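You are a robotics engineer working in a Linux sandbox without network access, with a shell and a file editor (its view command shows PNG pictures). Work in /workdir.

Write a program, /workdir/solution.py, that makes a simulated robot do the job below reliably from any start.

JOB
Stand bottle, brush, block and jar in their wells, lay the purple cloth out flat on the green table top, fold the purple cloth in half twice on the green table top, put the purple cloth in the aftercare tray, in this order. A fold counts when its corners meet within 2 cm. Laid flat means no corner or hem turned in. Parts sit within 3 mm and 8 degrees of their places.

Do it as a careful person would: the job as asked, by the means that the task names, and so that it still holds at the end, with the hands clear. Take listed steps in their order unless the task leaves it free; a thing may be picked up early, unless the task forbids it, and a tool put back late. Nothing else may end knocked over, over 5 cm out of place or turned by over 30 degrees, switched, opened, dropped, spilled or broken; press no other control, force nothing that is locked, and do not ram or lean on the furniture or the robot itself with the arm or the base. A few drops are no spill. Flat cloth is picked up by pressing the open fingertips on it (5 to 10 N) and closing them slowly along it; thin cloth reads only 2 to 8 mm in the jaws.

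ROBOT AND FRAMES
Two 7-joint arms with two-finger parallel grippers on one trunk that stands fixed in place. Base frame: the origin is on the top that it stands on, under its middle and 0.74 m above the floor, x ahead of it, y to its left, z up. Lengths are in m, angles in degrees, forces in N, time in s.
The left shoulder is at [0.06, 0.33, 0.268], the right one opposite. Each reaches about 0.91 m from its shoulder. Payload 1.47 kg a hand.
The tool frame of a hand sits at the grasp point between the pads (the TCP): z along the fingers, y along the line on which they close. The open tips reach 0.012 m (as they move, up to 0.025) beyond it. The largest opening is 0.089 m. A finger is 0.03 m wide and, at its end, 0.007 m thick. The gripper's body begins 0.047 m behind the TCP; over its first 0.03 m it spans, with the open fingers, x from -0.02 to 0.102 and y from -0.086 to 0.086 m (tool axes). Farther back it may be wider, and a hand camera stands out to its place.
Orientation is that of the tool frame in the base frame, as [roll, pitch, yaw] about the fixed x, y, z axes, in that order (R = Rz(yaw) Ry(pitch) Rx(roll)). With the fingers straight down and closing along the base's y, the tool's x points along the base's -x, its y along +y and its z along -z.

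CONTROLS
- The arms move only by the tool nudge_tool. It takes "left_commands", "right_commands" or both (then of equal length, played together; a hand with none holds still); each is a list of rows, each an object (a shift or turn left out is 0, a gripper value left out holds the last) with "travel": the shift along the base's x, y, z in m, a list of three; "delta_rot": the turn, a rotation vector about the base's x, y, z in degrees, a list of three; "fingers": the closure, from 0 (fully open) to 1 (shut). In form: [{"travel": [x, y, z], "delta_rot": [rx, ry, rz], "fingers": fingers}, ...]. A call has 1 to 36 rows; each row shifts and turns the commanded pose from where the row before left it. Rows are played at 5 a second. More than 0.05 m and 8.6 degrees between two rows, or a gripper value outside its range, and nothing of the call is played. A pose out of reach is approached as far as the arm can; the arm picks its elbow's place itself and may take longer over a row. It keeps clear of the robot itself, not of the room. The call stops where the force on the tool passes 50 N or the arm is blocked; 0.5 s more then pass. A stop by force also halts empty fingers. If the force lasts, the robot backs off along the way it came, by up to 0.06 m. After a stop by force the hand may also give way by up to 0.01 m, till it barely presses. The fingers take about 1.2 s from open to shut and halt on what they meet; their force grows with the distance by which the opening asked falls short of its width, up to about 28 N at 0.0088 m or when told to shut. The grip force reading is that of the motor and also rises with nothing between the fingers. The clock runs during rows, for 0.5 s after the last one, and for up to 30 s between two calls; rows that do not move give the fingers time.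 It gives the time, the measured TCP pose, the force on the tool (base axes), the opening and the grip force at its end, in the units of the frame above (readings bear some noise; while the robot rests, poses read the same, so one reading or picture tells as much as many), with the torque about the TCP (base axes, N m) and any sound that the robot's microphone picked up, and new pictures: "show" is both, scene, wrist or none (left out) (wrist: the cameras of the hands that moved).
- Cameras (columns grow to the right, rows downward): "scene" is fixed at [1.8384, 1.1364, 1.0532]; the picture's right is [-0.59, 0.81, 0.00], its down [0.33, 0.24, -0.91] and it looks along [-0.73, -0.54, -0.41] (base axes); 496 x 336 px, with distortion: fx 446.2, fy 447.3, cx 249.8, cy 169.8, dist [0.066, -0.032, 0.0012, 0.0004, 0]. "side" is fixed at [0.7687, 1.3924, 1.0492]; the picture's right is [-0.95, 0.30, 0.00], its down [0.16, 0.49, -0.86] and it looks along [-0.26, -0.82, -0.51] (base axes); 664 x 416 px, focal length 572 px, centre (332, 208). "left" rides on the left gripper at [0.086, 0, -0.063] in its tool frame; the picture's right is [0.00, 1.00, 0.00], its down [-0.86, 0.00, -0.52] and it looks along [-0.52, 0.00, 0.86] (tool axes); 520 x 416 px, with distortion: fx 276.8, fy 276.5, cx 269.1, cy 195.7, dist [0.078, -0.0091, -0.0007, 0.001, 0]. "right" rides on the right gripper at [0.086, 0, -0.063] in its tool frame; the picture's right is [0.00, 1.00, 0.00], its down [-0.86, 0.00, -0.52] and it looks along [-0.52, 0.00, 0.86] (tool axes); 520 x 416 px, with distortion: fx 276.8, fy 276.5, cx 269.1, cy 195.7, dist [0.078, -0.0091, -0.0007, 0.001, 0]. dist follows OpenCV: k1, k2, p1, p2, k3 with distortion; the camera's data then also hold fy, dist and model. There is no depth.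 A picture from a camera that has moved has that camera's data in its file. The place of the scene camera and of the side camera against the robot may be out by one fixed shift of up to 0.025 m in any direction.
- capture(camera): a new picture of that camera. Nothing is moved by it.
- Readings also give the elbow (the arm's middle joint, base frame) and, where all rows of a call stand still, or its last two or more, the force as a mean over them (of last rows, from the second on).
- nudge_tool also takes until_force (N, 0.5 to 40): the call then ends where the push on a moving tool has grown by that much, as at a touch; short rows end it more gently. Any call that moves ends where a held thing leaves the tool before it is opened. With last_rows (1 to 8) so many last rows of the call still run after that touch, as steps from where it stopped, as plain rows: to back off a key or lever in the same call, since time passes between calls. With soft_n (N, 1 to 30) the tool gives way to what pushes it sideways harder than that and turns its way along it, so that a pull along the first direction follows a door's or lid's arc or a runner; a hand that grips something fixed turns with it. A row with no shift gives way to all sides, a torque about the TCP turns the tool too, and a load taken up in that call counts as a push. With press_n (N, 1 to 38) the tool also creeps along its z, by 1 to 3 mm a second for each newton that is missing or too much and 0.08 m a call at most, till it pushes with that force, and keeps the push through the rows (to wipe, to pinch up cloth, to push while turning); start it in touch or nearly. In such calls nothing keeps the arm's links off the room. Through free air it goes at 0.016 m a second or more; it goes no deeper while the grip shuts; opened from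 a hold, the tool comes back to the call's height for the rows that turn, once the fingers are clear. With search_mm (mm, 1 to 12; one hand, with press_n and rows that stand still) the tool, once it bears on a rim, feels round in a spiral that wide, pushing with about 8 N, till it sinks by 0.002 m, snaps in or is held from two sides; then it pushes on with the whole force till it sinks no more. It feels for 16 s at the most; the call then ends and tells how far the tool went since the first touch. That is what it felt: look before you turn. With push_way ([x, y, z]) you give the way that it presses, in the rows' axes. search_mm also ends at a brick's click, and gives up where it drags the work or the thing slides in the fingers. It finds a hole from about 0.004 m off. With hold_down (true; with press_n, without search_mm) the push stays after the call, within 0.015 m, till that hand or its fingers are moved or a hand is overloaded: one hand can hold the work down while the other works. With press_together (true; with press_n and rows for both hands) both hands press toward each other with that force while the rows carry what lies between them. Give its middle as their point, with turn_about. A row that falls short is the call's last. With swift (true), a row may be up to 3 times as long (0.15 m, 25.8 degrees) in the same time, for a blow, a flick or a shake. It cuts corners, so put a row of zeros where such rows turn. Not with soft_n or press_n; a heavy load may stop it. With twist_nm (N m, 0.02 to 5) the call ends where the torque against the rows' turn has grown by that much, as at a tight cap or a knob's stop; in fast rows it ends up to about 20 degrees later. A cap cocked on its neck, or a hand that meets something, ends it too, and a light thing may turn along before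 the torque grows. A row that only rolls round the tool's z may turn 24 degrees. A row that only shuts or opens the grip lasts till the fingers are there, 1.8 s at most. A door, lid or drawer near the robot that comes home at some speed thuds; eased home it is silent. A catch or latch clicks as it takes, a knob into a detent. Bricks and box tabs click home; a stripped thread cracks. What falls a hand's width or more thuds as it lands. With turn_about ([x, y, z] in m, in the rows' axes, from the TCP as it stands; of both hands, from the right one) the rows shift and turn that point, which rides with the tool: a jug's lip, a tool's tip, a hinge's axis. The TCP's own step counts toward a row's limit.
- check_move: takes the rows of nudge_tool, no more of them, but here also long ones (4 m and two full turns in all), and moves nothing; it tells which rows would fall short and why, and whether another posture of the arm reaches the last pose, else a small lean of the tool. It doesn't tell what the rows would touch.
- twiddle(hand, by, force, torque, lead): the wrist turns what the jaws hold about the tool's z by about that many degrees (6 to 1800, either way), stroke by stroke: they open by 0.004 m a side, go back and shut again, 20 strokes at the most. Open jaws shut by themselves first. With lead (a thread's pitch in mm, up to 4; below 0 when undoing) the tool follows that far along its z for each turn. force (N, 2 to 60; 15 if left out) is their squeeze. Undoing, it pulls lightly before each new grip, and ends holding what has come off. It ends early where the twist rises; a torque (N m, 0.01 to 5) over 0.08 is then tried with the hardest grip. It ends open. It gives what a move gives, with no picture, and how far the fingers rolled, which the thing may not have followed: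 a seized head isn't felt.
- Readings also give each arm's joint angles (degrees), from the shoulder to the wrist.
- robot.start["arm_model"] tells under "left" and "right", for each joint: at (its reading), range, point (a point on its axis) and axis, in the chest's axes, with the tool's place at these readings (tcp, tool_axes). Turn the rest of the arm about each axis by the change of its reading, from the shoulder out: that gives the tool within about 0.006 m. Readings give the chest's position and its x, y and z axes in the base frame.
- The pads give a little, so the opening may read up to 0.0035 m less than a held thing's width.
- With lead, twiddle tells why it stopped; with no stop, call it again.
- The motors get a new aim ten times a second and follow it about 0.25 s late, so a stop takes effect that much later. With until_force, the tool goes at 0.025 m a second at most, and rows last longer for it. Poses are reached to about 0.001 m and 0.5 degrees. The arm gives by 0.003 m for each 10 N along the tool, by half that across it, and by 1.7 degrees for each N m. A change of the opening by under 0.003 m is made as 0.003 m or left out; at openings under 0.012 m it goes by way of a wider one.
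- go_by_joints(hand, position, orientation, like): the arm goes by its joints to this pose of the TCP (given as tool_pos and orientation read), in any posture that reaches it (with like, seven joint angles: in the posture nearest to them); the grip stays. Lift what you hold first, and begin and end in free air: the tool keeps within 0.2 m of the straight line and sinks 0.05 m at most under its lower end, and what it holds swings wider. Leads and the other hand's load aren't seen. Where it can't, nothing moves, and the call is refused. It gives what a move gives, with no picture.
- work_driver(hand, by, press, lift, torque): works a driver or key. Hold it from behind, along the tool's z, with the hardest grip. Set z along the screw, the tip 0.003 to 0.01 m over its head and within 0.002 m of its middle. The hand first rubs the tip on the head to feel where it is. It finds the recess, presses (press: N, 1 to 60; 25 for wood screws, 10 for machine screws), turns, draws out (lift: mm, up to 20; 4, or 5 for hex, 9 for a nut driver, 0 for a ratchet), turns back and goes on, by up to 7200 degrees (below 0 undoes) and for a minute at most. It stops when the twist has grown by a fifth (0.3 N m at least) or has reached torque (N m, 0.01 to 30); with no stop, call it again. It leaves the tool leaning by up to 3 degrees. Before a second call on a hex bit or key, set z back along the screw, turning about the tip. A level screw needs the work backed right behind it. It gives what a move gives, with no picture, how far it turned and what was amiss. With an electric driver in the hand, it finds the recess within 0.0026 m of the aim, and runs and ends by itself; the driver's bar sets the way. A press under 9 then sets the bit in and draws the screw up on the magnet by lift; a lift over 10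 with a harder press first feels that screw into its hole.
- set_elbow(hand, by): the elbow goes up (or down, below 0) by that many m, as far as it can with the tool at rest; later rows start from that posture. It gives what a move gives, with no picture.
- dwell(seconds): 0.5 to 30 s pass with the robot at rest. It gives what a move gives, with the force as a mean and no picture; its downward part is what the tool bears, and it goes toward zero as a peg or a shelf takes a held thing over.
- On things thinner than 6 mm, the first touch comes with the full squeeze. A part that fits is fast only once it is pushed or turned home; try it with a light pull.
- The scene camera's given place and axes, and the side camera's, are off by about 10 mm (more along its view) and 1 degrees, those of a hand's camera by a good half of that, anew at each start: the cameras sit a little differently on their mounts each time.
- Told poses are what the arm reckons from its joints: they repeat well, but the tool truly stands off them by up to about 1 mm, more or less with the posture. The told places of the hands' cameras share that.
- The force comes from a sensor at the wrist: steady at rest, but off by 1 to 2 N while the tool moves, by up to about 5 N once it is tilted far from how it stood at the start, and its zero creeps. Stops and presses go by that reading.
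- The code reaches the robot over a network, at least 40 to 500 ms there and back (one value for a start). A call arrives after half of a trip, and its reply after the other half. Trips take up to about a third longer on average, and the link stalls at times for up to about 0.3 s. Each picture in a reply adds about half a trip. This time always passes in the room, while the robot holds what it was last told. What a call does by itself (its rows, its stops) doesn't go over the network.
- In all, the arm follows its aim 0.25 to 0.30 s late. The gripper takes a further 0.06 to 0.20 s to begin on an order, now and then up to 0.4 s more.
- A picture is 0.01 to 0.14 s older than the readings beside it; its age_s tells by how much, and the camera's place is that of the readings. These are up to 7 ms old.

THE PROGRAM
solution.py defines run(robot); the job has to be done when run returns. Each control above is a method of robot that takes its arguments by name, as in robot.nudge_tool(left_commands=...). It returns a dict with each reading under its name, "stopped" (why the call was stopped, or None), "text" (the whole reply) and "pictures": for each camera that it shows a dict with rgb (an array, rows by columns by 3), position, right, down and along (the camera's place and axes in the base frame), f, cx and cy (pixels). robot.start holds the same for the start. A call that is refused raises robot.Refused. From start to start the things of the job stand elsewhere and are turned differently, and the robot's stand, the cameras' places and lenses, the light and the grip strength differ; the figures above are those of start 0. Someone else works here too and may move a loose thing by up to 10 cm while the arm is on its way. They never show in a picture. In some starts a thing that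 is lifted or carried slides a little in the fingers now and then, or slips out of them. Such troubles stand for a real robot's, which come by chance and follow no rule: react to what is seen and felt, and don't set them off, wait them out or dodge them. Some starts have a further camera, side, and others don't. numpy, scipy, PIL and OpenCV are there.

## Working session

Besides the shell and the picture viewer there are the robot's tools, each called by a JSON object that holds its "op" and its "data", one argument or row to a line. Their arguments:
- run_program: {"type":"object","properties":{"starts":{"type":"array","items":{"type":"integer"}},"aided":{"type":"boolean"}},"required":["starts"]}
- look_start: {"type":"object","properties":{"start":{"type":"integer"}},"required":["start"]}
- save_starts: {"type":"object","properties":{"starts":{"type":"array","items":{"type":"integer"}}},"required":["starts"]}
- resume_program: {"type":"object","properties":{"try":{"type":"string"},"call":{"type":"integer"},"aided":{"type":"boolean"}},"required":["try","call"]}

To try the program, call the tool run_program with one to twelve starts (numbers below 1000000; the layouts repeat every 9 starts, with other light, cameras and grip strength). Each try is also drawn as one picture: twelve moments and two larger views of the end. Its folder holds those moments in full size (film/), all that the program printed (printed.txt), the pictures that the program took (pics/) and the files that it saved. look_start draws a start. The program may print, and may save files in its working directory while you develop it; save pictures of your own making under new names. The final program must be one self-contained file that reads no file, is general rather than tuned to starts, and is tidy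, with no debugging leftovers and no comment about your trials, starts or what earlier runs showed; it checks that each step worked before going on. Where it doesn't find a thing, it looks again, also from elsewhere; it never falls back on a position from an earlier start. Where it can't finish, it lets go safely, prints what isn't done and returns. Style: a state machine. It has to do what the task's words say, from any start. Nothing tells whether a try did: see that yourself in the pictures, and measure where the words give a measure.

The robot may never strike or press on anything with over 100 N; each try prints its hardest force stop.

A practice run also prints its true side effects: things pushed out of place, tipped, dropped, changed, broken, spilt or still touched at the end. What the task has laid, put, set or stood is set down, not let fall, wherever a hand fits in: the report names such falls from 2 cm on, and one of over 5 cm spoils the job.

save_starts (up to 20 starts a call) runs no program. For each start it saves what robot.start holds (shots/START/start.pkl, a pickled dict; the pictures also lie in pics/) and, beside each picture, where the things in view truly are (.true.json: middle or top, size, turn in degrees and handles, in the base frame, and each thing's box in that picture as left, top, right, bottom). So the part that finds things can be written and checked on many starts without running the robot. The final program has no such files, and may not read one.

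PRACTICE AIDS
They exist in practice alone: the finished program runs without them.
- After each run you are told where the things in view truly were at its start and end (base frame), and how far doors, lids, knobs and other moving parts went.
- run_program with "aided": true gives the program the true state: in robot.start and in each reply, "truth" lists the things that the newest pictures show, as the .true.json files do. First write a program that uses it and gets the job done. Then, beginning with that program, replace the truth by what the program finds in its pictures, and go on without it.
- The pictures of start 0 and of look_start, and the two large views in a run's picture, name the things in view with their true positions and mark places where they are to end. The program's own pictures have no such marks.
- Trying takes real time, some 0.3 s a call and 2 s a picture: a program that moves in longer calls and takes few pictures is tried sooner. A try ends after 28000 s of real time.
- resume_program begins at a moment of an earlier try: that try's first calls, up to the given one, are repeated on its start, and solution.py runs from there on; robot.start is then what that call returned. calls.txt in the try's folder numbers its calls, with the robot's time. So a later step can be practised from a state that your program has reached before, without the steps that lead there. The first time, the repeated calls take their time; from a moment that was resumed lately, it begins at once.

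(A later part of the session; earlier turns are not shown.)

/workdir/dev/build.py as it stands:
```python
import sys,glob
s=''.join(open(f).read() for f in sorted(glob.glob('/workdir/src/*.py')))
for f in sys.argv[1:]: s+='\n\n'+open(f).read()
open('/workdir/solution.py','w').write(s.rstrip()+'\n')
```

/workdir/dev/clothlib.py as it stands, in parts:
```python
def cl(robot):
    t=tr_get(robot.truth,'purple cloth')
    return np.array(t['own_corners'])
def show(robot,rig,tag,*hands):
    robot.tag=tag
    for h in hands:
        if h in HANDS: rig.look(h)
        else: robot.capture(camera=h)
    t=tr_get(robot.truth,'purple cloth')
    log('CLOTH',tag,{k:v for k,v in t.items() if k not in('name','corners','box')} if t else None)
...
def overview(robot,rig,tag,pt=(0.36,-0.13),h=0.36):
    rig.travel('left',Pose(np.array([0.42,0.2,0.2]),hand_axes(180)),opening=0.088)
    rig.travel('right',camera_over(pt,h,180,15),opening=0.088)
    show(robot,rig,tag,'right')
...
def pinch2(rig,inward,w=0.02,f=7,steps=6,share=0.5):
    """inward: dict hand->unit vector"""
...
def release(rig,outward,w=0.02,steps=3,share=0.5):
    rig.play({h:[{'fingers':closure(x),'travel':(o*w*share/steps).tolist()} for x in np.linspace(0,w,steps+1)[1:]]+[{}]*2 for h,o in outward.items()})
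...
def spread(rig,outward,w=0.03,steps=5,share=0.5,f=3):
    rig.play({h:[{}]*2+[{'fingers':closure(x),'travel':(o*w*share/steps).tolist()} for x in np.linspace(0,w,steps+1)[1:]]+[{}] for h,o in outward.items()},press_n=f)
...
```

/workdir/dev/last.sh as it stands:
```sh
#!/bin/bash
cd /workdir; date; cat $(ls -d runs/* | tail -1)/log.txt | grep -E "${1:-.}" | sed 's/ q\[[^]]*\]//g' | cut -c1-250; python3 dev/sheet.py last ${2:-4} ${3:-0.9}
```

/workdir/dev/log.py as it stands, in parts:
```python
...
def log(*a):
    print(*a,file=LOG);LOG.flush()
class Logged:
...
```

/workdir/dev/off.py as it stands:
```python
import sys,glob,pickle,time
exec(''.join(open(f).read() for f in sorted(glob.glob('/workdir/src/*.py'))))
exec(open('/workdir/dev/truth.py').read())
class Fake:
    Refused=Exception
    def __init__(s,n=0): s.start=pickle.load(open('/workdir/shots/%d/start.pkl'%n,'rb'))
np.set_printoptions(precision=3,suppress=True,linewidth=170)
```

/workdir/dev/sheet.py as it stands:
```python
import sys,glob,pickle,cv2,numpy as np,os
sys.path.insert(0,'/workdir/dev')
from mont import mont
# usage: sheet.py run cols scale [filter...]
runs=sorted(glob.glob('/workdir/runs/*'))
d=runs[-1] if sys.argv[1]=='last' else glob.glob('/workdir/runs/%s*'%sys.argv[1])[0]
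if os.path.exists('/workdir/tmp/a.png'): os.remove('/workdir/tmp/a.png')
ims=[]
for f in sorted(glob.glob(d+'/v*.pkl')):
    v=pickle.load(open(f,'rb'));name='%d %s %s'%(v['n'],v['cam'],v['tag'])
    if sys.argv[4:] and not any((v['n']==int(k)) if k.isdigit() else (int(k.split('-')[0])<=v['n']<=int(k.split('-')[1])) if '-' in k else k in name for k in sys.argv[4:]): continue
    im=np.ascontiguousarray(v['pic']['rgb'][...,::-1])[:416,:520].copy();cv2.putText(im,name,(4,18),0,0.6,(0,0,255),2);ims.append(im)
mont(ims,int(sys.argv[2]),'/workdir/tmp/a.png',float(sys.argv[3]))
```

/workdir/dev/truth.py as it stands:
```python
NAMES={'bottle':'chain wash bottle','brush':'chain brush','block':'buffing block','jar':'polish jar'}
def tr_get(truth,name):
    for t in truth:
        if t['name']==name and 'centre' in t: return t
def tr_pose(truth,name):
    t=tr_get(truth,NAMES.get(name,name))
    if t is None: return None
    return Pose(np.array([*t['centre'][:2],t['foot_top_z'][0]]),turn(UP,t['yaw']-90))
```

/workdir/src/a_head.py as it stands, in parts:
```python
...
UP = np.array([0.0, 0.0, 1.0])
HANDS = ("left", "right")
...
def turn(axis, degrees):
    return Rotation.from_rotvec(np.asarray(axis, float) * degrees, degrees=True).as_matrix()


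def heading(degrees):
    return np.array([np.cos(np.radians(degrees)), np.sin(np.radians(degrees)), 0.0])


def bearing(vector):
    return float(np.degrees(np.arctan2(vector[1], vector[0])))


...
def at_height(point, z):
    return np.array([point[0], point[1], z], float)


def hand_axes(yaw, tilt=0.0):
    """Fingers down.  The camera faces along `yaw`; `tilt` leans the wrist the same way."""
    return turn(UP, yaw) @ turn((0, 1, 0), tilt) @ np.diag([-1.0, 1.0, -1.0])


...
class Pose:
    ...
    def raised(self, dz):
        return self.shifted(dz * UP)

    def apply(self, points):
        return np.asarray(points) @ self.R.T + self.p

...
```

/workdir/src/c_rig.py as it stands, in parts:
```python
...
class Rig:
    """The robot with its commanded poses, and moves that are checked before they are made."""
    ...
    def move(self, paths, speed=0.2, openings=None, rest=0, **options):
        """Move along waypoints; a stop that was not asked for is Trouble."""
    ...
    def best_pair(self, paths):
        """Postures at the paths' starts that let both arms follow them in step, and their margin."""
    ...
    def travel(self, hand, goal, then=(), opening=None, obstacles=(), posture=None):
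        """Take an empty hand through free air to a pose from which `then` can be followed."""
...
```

```bash
/workdir/dev/last.sh 'CLOTH|press|STOP' 4 0.9
```

```text
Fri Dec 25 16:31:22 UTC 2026
CLOTH start {'centre': [0.392, -0.132, 0.001], 'top_z': 0.007, 'own_corners': [[0.253, -0.269, 0.001], [0.526, -0.276, 0.001], [0.528, 0.003, 0.001], [0.255, 0.002, 0.003]], 'lies_open': 1.0}
  #4 268s nudge {'until_force': 5} l p[0.392, -0.0115, 0.0273] F[0.0, -0.5, 1.2] w0.0363 STOP stopped in row 5 (left hand): the force on the tool changed by as much as was asked 
  #5 269s nudge {'press_n': 7} l p[0.392, -0.0113, 0.027] F[-1.2, 0.7, 8.0] w0.0363  
  #6 274s nudge {'press_n': 7} l p[0.3927, -0.0116, 0.0269] F[0.2, 0.3, 7.2] w0.0023  
  #8 276s nudge {'until_force': 5} r p[0.3905, -0.2596, 0.0263] F[0.3, -0.4, 2.2] w0.0363 STOP stopped in row 5 (right hand): the force on the tool changed by as much as was asked 
  #9 277s nudge {'press_n': 7} r p[0.3906, -0.2596, 0.026] F[-0.7, 0.7, 6.5] w0.0363  
  #10 291s nudge {'press_n': 7} r p[0.3908, -0.2597, 0.0263] F[-0.6, 0.8, 5.7] w0.0028  
CLOTH pinched {'centre': [0.392, -0.132, 0.003], 'top_z': 0.018, 'own_corners': [[0.268, -0.273, 0.001], [0.511, -0.276, 0.001], [0.513, 0.006, 0.001], [0.267, 0.003, 0.003]], 'lies_open': 0.91}
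CLOTH up {'centre': [0.313, -0.133, 0.079], 'top_z': 0.153, 'own_corners': [[0.312, -0.274, 0.015], [0.315, -0.276, 0.017], [0.314, 0.005, 0.016], [0.309, 0.001, 0.015]], 'lies_open': 0.1}
CLOTH down {'centre': [0.418, -0.132, 0.003], 'top_z': 0.017, 'own_corners': [[0.351, -0.272, 0.002], [0.355, -0.274, 0.001], [0.359, 0.008, 0.001], [0.352, 0.004, 0.007]], 'lies_open': 0.5}
CLOTH open {'centre': [0.418, -0.132, 0.002], 'top_z': 0.014, 'own_corners': [[0.351, -0.272, 0.002], [0.355, -0.274, 0.001], [0.358, 0.007, 0.001], [0.353, 0.003, 0.008]], 'lies_open': 0.51}
CLOTH away {'centre': [0.418, -0.132, 0.002], 'top_z': 0.014, 'own_corners': [[0.351, -0.272, 0.002], [0.355, -0.274, 0.001], [0.358, 0.007, 0.001], [0.353, 0.003, 0.008]], 'lies_open': 0.51}
CLOTH flat {'centre': [0.418, -0.132, 0.002], 'top_z': 0.014, 'own_corners': [[0.351, -0.272, 0.002], [0.355, -0.274, 0.001], [0.358, 0.007, 0.001], [0.353, 0.003, 0.008]], 'lies_open': 0.51}
```

View /workdir/tmp/a.png

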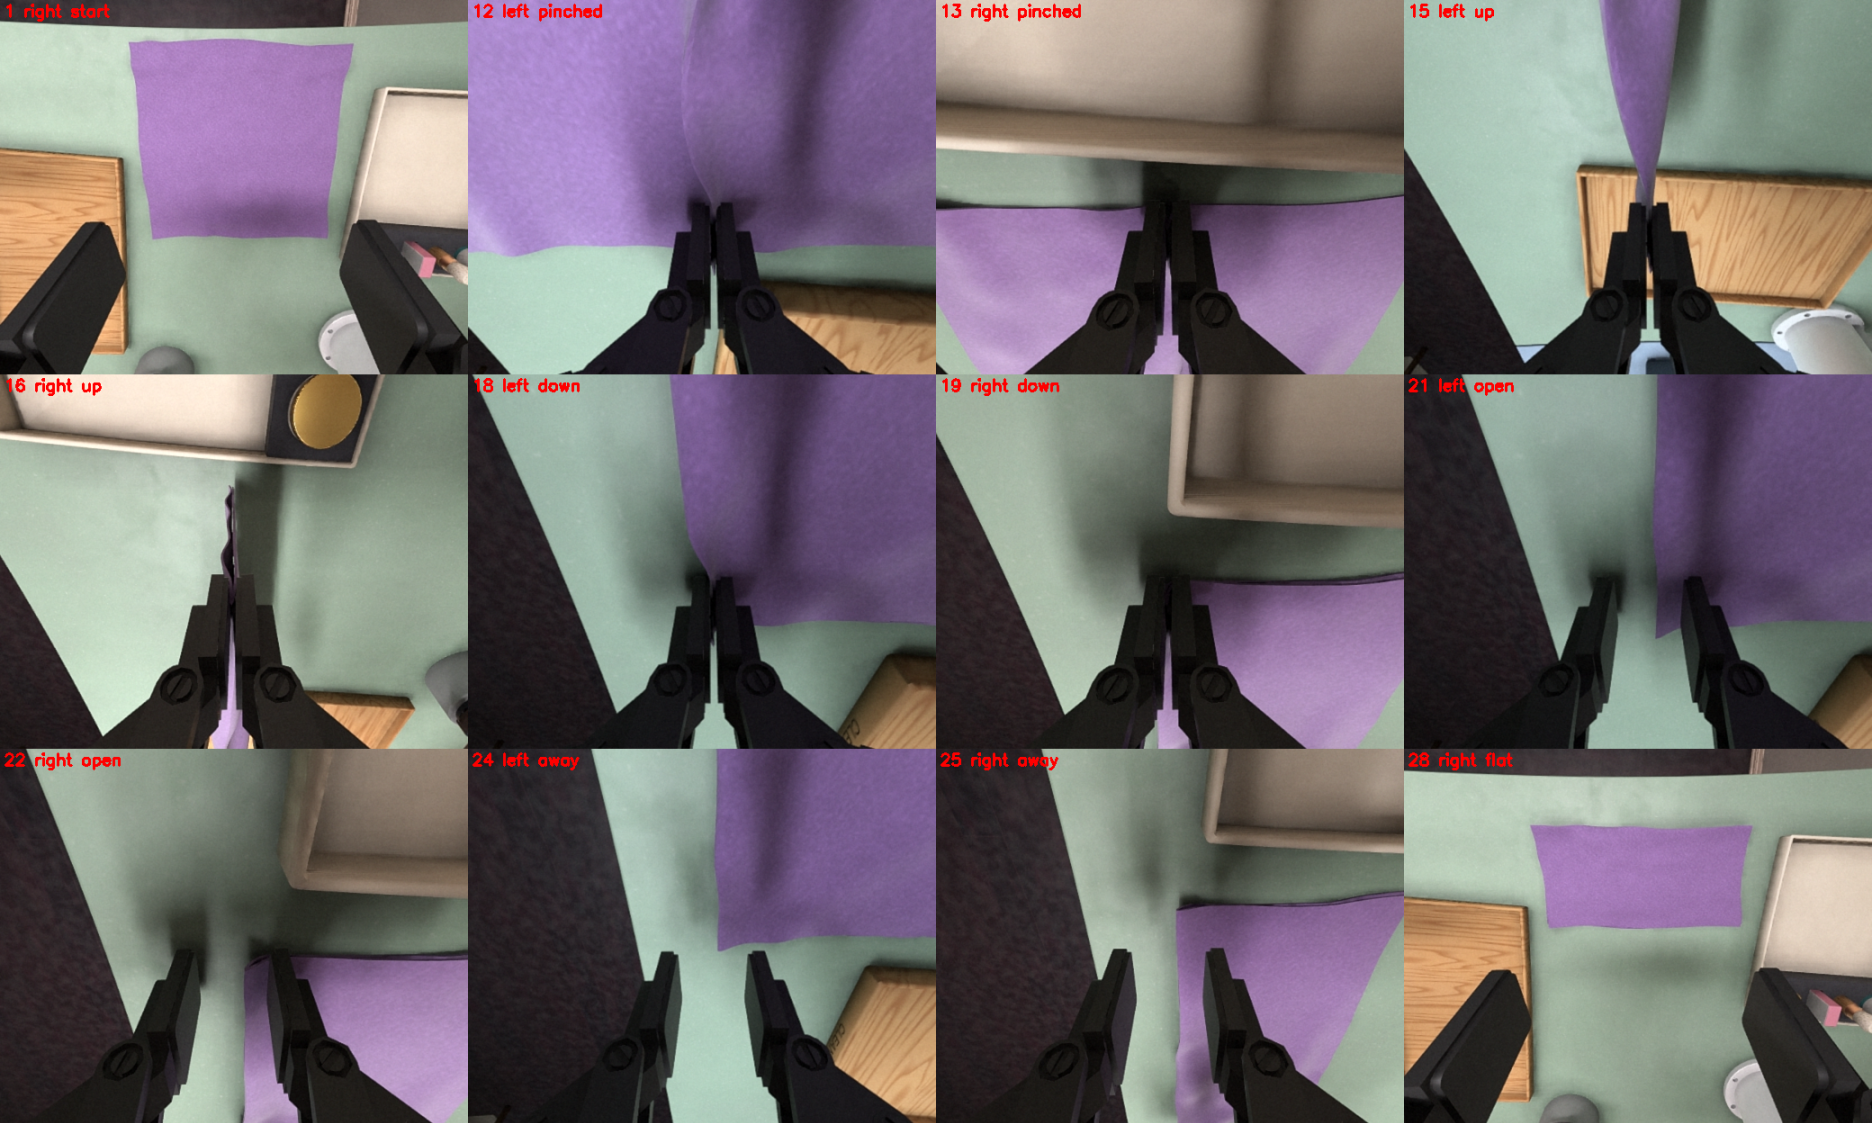

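```bash
cd /workdir && cat >> dev/clothlib.py <<'E'
def bar2(c,b,s,lean,first='left',roll=0):
    out={}
    for h,k,yaw in ((first,-1,0),(HANDS[1-HANDS.index(first)],1,180)):
        R=turn(heading(b),-roll)@hand_axes(b+yaw,-lean)
        out[h]=Pose(np.array(c,float)+k*s/2*heading(b)-R[:,2]*0.0255+UP*0.015*np.sin(np.radians(lean)),R)
    return out
E
cat > tmp/r5.py <<'E'
exec(open('/workdir/dev/off.py').read());exec(open('/workdir/dev/clothlib.py').read())
rig=Rig(Fake())
for name,m,b in (('alongx',(0.42,-0.134,0),0),('alongx',(0.38,-0.134,0),0),('alongy',(0.38,-0.134,0),-90),('alongy',(0.42,-0.134,0),-90)):
  for first in HANDS:
   for sg in (1,-1):
    res=[]
    for lean in (0,5,10,15,20):
        m=np.array(m);D=sg*heading(b+90)
        way=[bar2(c,b,0.106,lean,first) for c in (m+0.15*UP,m,m+0.15*UP,m-0.08*D+0.14*UP,m+0.085*D)]
        q,mm=rig.best_pair({h:[p[h] for p in way] for h in HANDS})
        res.append('%.3f%s'%(mm,'' if q is None else ''.join('f' if q[h][5]<0 else 'n' for h in HANDS)))
    print(name,m,first,sg,*res)
E
python3 tmp/r5.py
```

```text
alongx [ 0.42  -0.134  0.   ] left 1 -0.053nn -0.006nn 0.027nn 0.048nn 0.045nn
alongx [ 0.42  -0.134  0.   ] left -1 -0.035nn 0.007nn 0.042nn 0.042nn 0.045nn
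alongx [ 0.42  -0.134  0.   ] right 1 -0.025nn 0.007nn -1.000nf -1.000nf -1.000nf
alongx [ 0.42  -0.134  0.   ] right -1 -0.024nn -0.044nf 0.030nn -1.000nf -1.000nf
alongx [ 0.38  -0.134  0.   ] left 1 -0.053nn -0.013nn 0.018nn 0.048nn 0.045nn
alongx [ 0.38  -0.134  0.   ] left -1 -0.045nn 0.011nn 0.033nn 0.046nn 0.045nn
alongx [ 0.38  -0.134  0.   ] right 1 -0.020nn 0.011nn 0.023nn 0.021nf -1.000nf
alongx [ 0.38  -0.134  0.   ] right -1 -0.019nn 0.013nn 0.019nn 0.039nf 0.016nf
alongy [ 0.38  -0.134  0.   ] left 1 -0.004nn 0.020fn 0.030fn 0.024fn 0.038ff
alongy [ 0.38  -0.134  0.   ] left -1 -0.004nn 0.020nn 0.028fn 0.029fn 0.027fn
alongy [ 0.38  -0.134  0.   ] right 1 -0.071nf -0.074nn -0.063nn -0.059nn -1.000nn
alongy [ 0.38  -0.134  0.   ] right -1 -0.074nn -0.067nn -0.058nn -1.000nn -1.000nn
alongy [ 0.42  -0.134  0.   ] left 1 -0.004nn 0.020nn 0.042nn 0.031fn 0.031fn
alongy [ 0.42  -0.134  0.   ] left -1 -0.004nn 0.020nn 0.038nn 0.037nn 0.037fn
alongy [ 0.42  -0.134  0.   ] right 1 -0.035nf -0.046nf -0.056nn -1.000nn -1.000
alongy [ 0.42  -0.134  0.   ] right -1 -0.051nf -0.065nn -1.000nn -1.000nn -1.000
```

```bash
cd /workdir && cat > dev/t_f3.py <<'E'
def run(robot):
    robot=Logged(robot);rig=Rig(robot)
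    show(robot,rig,'start','right')
    C=cl(robot);w=0.04;X=np.array([1.,0,0]);Y=np.array([0,1.,0]);D=-Y
    hem=at_height(C.mean(0),0);m=hem+0.066*X;s=0.104;L=14
    def B(c): return bar2(c,0,s,L)
    way=[B(m+0.15*UP),B(m+0.014*UP),B(m+0.15*UP),B(m-0.09*D+0.14*UP),B(m-0.065*D+0.10*UP),B(m+0.03*D+0.03*UP),B(m+0.07*D+0.015*UP),B(m+0.075*D+0.006*UP)]
    P={h:[p[h] for p in way] for h in HANDS}
    q,m=rig.best_pair(P);log(q,m)
    for h in ('right','left'):
        rig.travel(h,P[h][1],P[h][2:] if 0 else [],opening=w,posture=q[h])
    pinch2(rig,{h:X for h in HANDS},w,steps=8,share=0.001)
    show(robot,rig,'pinched','left','right')
    rig.move({h:P[h][2:4] for h in HANDS},0.1,rest=2)
    show(robot,rig,'up','left','right','scene')
    rig.move({h:P[h][4:] for h in HANDS},0.1,rest=2)
    show(robot,rig,'down','left','right')
    release(rig,{h:D for h in HANDS},0.03)
    rig.move({h:[rig.aim[h].raised(0.05)] for h in HANDS},0.06,rest=2)
    show(robot,rig,'away','left','right')
    overview(robot,rig,'flat')
E
python3 dev/build.py dev/log.py dev/truth.py dev/clothlib.py dev/t_f3.py
```

```text
(no output)
```

{"op": "resume_program", "data": {
  "try": "022_start0",
  "call": 161,
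  "aided": true
}}

```text
start 0: the program ran to its end; ended at 366 s after 27 calls; force stops 0; side effects: none; picture: runs/023_start0/film.png
truly, at the start (base frame, m): aftercare tray middle [0.339, -0.394, 0.014], turned 86.0 degrees; chain wash bottle middle [0.187, -0.213, 0.04], turned 103.0 degrees; chain brush middle [0.267, -0.153, 0.038], turned 98.0 degrees; buffing block middle [0.357, -0.254, 0.03], turned 100.0 degrees; polish jar middle [0.466, -0.193, 0.021], turned 91.0 degrees; purple cloth middle [0.341, 0.232, 0.013], its own corners [[0.457, 0.168, 0.001], [0.467, 0.328, 0.003], [0.196, 0.3, 0.001], [0.206, 0.143, 0.007]], 62% lying open; green table top top [0.185, -0.072, 0.0], turned -90.0 degrees; aftercare tray top [0.371, -0.396, 0.004], turned -94.0 degrees; wooden tray middle [0.228, 0.145, 0.009], turned 85.0 degrees
truly, at the end (base frame, m): aftercare tray middle [0.338, -0.395, 0.014], turned 85.0 degrees; chain wash bottle middle [0.241, -0.455, 0.044], turned 57.0 degrees; chain brush middle [0.245, -0.412, 0.042], turned 78.0 degrees; buffing block middle [0.247, -0.375, 0.034], turned 86.0 degrees; polish jar middle [0.252, -0.327, 0.025], turned 91.0 degrees; purple cloth middle [0.416, -0.154, 0.004], its own corners [[0.342, -0.098, 0.001], [0.348, -0.086, 0.001], [0.361, -0.082, 0.002], [0.355, -0.084, 0.009]], 27% lying open; green table top top [0.185, -0.072, 0.0], turned -90.0 degrees; aftercare tray top [0.37, -0.398, 0.004], turned -95.0 degrees; wooden tray middle [0.228, 0.145, 0.009], turned 85.0 degrees; battery pack middle [0.27, 0.468, 0.025], turned 90.0 degrees; red lead middle [0.385, 0.538, 0.003]; yellow lead middle [0.465, 0.538, 0.003]; lens stand middle [0.269, 0.57, 0.055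], turned 90.0 degrees
```

```bash
/workdir/dev/last.sh . 4 0.9
```

```text
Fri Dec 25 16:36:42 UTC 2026
  #1 capture right start
CLOTH start {'centre': [0.418, -0.132, 0.002], 'top_z': 0.014, 'own_corners': [[0.351, -0.272, 0.002], [0.355, -0.274, 0.001], [0.358, 0.007, 0.001], [0.353, 0.003, 0.008]], 'lies_open': 0.51}
{'left': array([  48.93379691,   14.35028042,   12.99417617,  109.91814964,
        -20.05258418,   50.97112766, -106.64320569]), 'right': array([ -0.19756946,  12.3947905 ,  24.50697   , 109.66157398,
         0.65490642,  71.82688696,  24.09869821])} 0.04978268701025254
  #2 316s nudge  r p[0.4786, -0.1341, 0.0421] F[-0.1, -0.6, 0.3] w0.0405  
  #3 322s nudge  l p[0.3631, -0.1339, 0.0427] F[-0.2, 0.0, 0.2] w0.0400  
  #4 324s nudge {'until_force': 5} l p[0.3631, -0.1349, 0.0306] F[-0.2, -0.2, 1.2] w0.0400 STOP stopped in row 5 (left hand): the force on the tool changed by as much as was asked 
  #5 325s nudge {'press_n': 7} l p[0.3638, -0.1349, 0.0301] F[-1.5, 0.5, 6.8] w0.0405  
  #6 329s nudge {'press_n': 7} l p[0.3647, -0.135, 0.0304] F[-0.7, -1.0, 6.5] w0.0048  
  #7 330s nudge  l p[0.3642, -0.1334, 0.0323] F[-0.1, -0.2, 0.1] w0.0048  
  #8 332s nudge {'until_force': 5} r p[0.4787, -0.1345, 0.0282] F[0.1, -0.1, 1.1] w0.0405 STOP stopped in row 6 (right hand): the force on the tool changed by as much as was asked 
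  #9 333s nudge {'press_n': 7} r p[0.479, -0.1334, 0.0276] F[-1.0, -1.5, 8.9] w0.0407  
  #10 342s nudge {'press_n': 7} r p[0.4792, -0.1336, 0.0287] F[-0.1, 0.1, 6.4] w0.0053  
  #11 343s nudge  r p[0.4781, -0.1343, 0.0308] F[-0.3, 0.1, 0.2] w0.0023  
  #12 capture left pinched
  #13 capture right pinched
CLOTH pinched {'centre': [0.42, -0.134, 0.003], 'top_z': 0.02, 'own_corners': [[0.349, -0.257, 0.002], [0.351, -0.258, 0.001], [0.365, -0.007, 0.001], [0.359, -0.013, 0.009]], 'lies_open': 0.46}
  #14 348s nudge  l p[0.3621, -0.0443, 0.168] F[1.9, -0.2, 0.3] w0.0044 r p[0.4776, -0.044, 0.1685] F[-2.1, 0.1, 0.0] w0.0023  
  #15 capture left up
  #16 capture right up
  #17 capture scene up
CLOTH up {'centre': [0.418, -0.043, 0.084], 'top_z': 0.157, 'own_corners': [[0.348, -0.05, 0.019], [0.351, -0.048, 0.012], [0.368, -0.033, 0.013], [0.359, -0.025, 0.022]], 'lies_open': 0.08}
  #18 352s nudge  l p[0.3633, -0.211, 0.0373] F[1.9, 0.4, 5.0] w0.0048 r p[0.4788, -0.2088, 0.0363] F[-2.0, 0.1, 4.3] w0.0023  
  #19 capture left down
  #20 capture right down
CLOTH down {'centre': [0.418, -0.155, 0.005], 'top_z': 0.025, 'own_corners': [[0.344, -0.101, 0.001], [0.35, -0.088, 0.001], [0.363, -0.083, 0.002], [0.357, -0.086, 0.008]], 'lies_open': 0.26}
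  #21 354s nudge  l p[0.3619, -0.2239, 0.034] F[-0.5, 0.3, 0.4] w0.0299 r p[0.4775, -0.2236, 0.0339] F[0.0, 0.1, 0.4] w0.0304  
  #22 357s nudge  l p[0.3619, -0.2245, 0.084] F[-0.6, -0.2, -0.1] w0.0299 r p[0.4779, -0.2239, 0.0838] F[-0.1, -0.2, 0.0] w0.0304  
  #23 capture left away
  #24 capture right away
CLOTH away {'centre': [0.416, -0.154, 0.004], 'top_z': 0.018, 'own_corners': [[0.342, -0.098, 0.001], [0.348, -0.086, 0.001], [0.361, -0.082, 0.002], [0.355, -0.084, 0.009]], 'lies_open': 0.27}
  #25 363s nudge  l p[0.419, 0.1997, 0.1999] F[-0.6, 0.0, 0.0] w0.0876  
  #26 365s nudge  r p[0.3962, -0.1295, 0.2766] F[-0.3, -0.1, 0.1] w0.0888  
  #27 capture right flat
CLOTH flat {'centre': [0.416, -0.154, 0.004], 'top_z': 0.018, 'own_corners': [[0.342, -0.098, 0.001], [0.348, -0.086, 0.001], [0.361, -0.082, 0.002], [0.355, -0.084, 0.009]], 'lies_open': 0.27}
```

View /workdir/tmp/a.png

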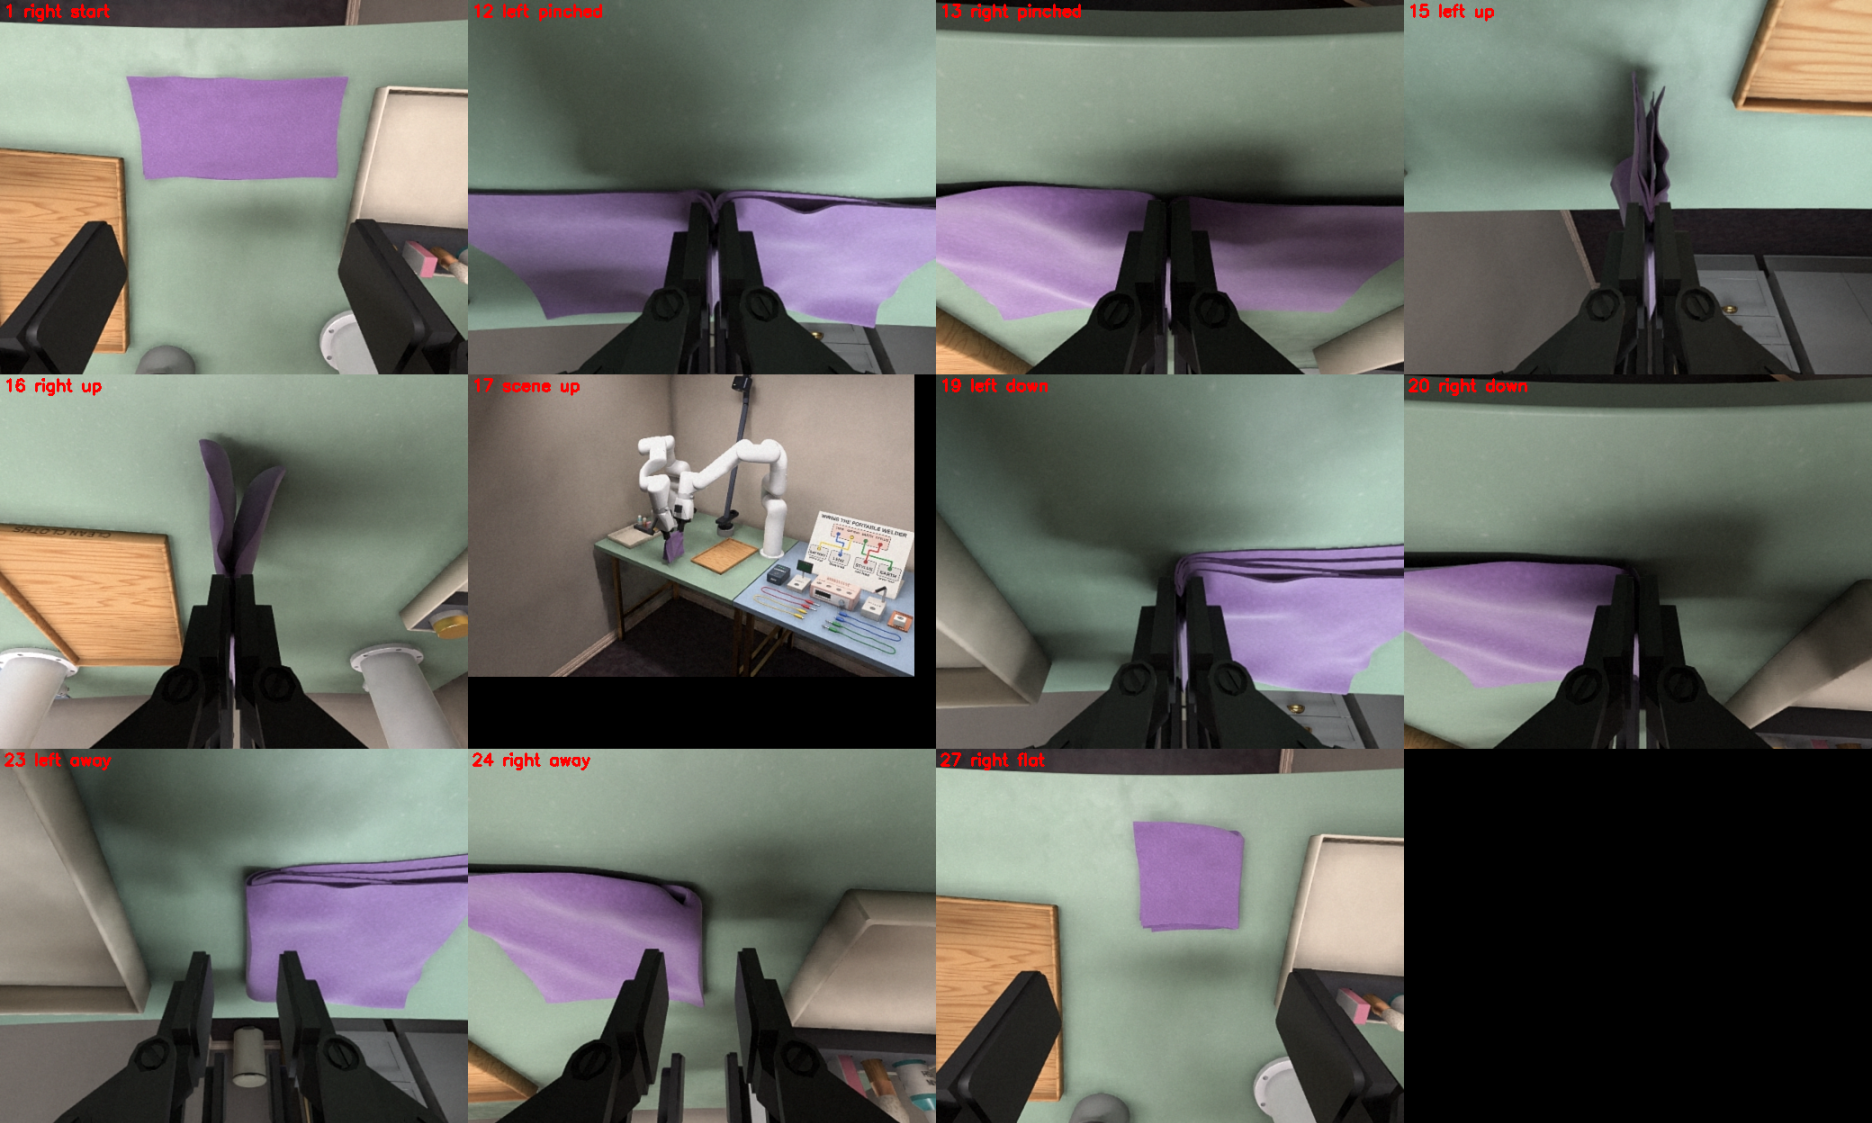

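```bash
cd /workdir && cat > dev/t_p1.py <<'E'
def run(robot):
    robot=Logged(robot);rig=Rig(robot)
    show(robot,rig,'start','right')
    C=cl(robot);w=0.044;X=np.array([1.,0,0]);Y=np.array([0,1.,0]);D=-Y
    tray=tr_pose(robot.truth,'aftercare tray');c=tray.apply((0.032,0,0.004));b=bearing(tray.R[:,0]);D=-tray.R[:,1]
    g=np.array([0.417,-0.222+0.004+w/2,0])
    def T(p,h,yaw): return Pose(at_height(p,h+0.0255),hand_axes(yaw))
    e=c+D*(0.068-0.042)
    way=[T(g,0.02,180),T(g,0.05,180),T(c-D*0.09,0.075,180+b),T(c-D*0.02,0.06,180+b),T(e+0.01*D,0.03,180+b),T(e+0.012*D,0.012,180+b)]
    rig.travel('right',way[0],way[1:],opening=w)
    pinch2(rig,{'right':Y},w,steps=8)
    show(robot,rig,'pinched','right')
    rig.move({'right':way[1:3]},0.08,rest=2)
    show(robot,rig,'up','right')
    rig.move({'right':way[3:]},0.08,rest=2)
    show(robot,rig,'down','right')
    spread(rig,{'right':D},w)
    rig.move({'right':[rig.aim['right'].raised(0.06)]},0.06,rest=2)
    show(robot,rig,'away','right')
    overview(robot,rig,'flat',(0.37,-0.37),0.3)
E
python3 dev/build.py dev/log.py dev/truth.py dev/clothlib.py dev/t_p1.py
```

```text
(no output)
```

{"op": "resume_program", "data": {
  "try": "023_start0",
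  "call": 188,
  "aided": true
}}

```text
start 0: the program ran to its end; ended at 396 s after 20 calls; force stops 0; side effects: none; picture: runs/024_start0/film.png
truly, at the start (base frame, m): aftercare tray middle [0.339, -0.394, 0.014], turned 86.0 degrees; chain wash bottle middle [0.187, -0.213, 0.04], turned 103.0 degrees; chain brush middle [0.267, -0.153, 0.038], turned 98.0 degrees; buffing block middle [0.357, -0.254, 0.03], turned 100.0 degrees; polish jar middle [0.466, -0.193, 0.021], turned 91.0 degrees; purple cloth middle [0.341, 0.232, 0.013], its own corners [[0.457, 0.168, 0.001], [0.467, 0.328, 0.003], [0.196, 0.3, 0.001], [0.206, 0.143, 0.007]], 62% lying open; green table top top [0.185, -0.072, 0.0], turned -90.0 degrees; aftercare tray top [0.371, -0.396, 0.004], turned -94.0 degrees; wooden tray middle [0.228, 0.145, 0.009], turned 85.0 degrees
truly, at the end (base frame, m): aftercare tray middle [0.338, -0.398, 0.014], turned 85.0 degrees; chain wash bottle middle [0.24, -0.456, 0.044], turned 56.0 degrees; chain brush middle [0.245, -0.414, 0.042], turned 78.0 degrees; buffing block middle [0.248, -0.377, 0.034], turned 85.0 degrees; polish jar middle [0.253, -0.329, 0.025], turned 90.0 degrees; purple cloth middle [0.367, -0.41, 0.01], its own corners [[0.302, -0.338, 0.005], [0.307, -0.334, 0.006], [0.326, -0.333, 0.01], [0.324, -0.335, 0.015]], 26% lying open; green table top top [0.185, -0.072, 0.0], turned -90.0 degrees; aftercare tray top [0.37, -0.401, 0.004], turned -95.0 degrees; wooden tray middle [0.228, 0.145, 0.009], turned 85.0 degrees; battery pack middle [0.27, 0.468, 0.025], turned 90.0 degrees; red lead middle [0.385, 0.538, 0.003]; yellow lead middle [0.465, 0.538, 0.003]; lens stand middle [0.269,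 0.57, 0.055], turned 90.0 degrees
```

```bash
/workdir/dev/last.sh . 3 1
```

```text
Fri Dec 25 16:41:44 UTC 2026
  #1 capture right start
CLOTH start {'centre': [0.416, -0.154, 0.004], 'top_z': 0.018, 'own_corners': [[0.342, -0.098, 0.001], [0.348, -0.086, 0.001], [0.361, -0.082, 0.002], [0.355, -0.084, 0.009]], 'lies_open': 0.27}
  #2 368s nudge  r p[0.4181, -0.196, 0.0459] F[0.0, -0.1, 0.3] w0.0437  
  #3 370s nudge {'until_force': 5} r p[0.4183, -0.1961, 0.0271] F[0.0, -0.7, 3.0] w0.0437 STOP stopped in row 7 (right hand): the force on the tool changed by as much as was asked 
  #4 372s nudge {'press_n': 7} r p[0.4185, -0.1958, 0.0263] F[-1.2, 0.0, 6.4] w0.0439  
  #5 374s nudge {'press_n': 7} r p[0.4193, -0.1741, 0.0287] F[-0.6, -2.2, 8.1] w0.0113  
  #6 375s nudge  r p[0.4183, -0.1738, 0.0316] F[0.0, -0.2, 0.8] w0.0113  
  #7 capture right pinched
CLOTH pinched {'centre': [0.42, -0.143, 0.007], 'top_z': 0.035, 'own_corners': [[0.355, -0.082, 0.001], [0.363, -0.07, 0.001], [0.376, -0.068, 0.002], [0.372, -0.071, 0.009]], 'lies_open': 0.23}
  #8 379s nudge  r p[0.3767, -0.3071, 0.1014] F[0.1, 0.0, 0.0] w0.0103  
  #9 capture right up
CLOTH up {'centre': [0.377, -0.293, 0.046], 'top_z': 0.1, 'own_corners': [[0.312, -0.253, 0.001], [0.318, -0.242, 0.001], [0.332, -0.241, 0.002], [0.331, -0.241, 0.007]], 'lies_open': 0.15}
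  #10 383s nudge  r p[0.3664, -0.4348, 0.0385] F[-0.4, -0.4, 1.2] w0.0103  
  #11 capture right down
CLOTH down {'centre': [0.368, -0.404, 0.011], 'top_z': 0.039, 'own_corners': [[0.302, -0.336, 0.005], [0.306, -0.332, 0.006], [0.325, -0.331, 0.01], [0.323, -0.333, 0.014]], 'lies_open': 0.23}
  #12 385s nudge {'press_n': 3} r p[0.3638, -0.4572, 0.0374] F[-0.5, 1.2, 0.5] w0.0437  
  #13 388s nudge  r p[0.364, -0.4565, 0.0971] F[-0.2, 0.1, 0.3] w0.0437  
  #14 capture right away
CLOTH away {'centre': [0.367, -0.41, 0.01], 'top_z': 0.031, 'own_corners': [[0.302, -0.338, 0.005], [0.307, -0.334, 0.006], [0.326, -0.333, 0.01], [0.324, -0.335, 0.015]], 'lies_open': 0.26}
  #15 389s nudge  l p[0.42, 0.2003, 0.1999] F[-0.6, 0.1, 0.1] w0.0876  
  #16 391s nudge  r p[0.3641, -0.457, 0.1704] F[-0.1, -0.5, 0.1] w0.0437  
  #17 392s go_by  r p[0.3604, -0.2473, 0.2505] F[-0.1, -0.3, 0.2] w0.0437  
  #18 394s go_by  r p[0.3903, -0.3701, 0.2169] F[-0.2, -0.3, 0.2] w0.0437  
  #19 395s nudge  r p[0.3903, -0.3698, 0.2165] F[-0.2, 0.0, 0.2] w0.0883  
  #20 capture right flat
CLOTH flat {'centre': [0.367, -0.41, 0.01], 'top_z': 0.031, 'own_corners': [[0.302, -0.338, 0.005], [0.307, -0.334, 0.006], [0.326, -0.333, 0.01], [0.324, -0.335, 0.015]], 'lies_open': 0.26}
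```

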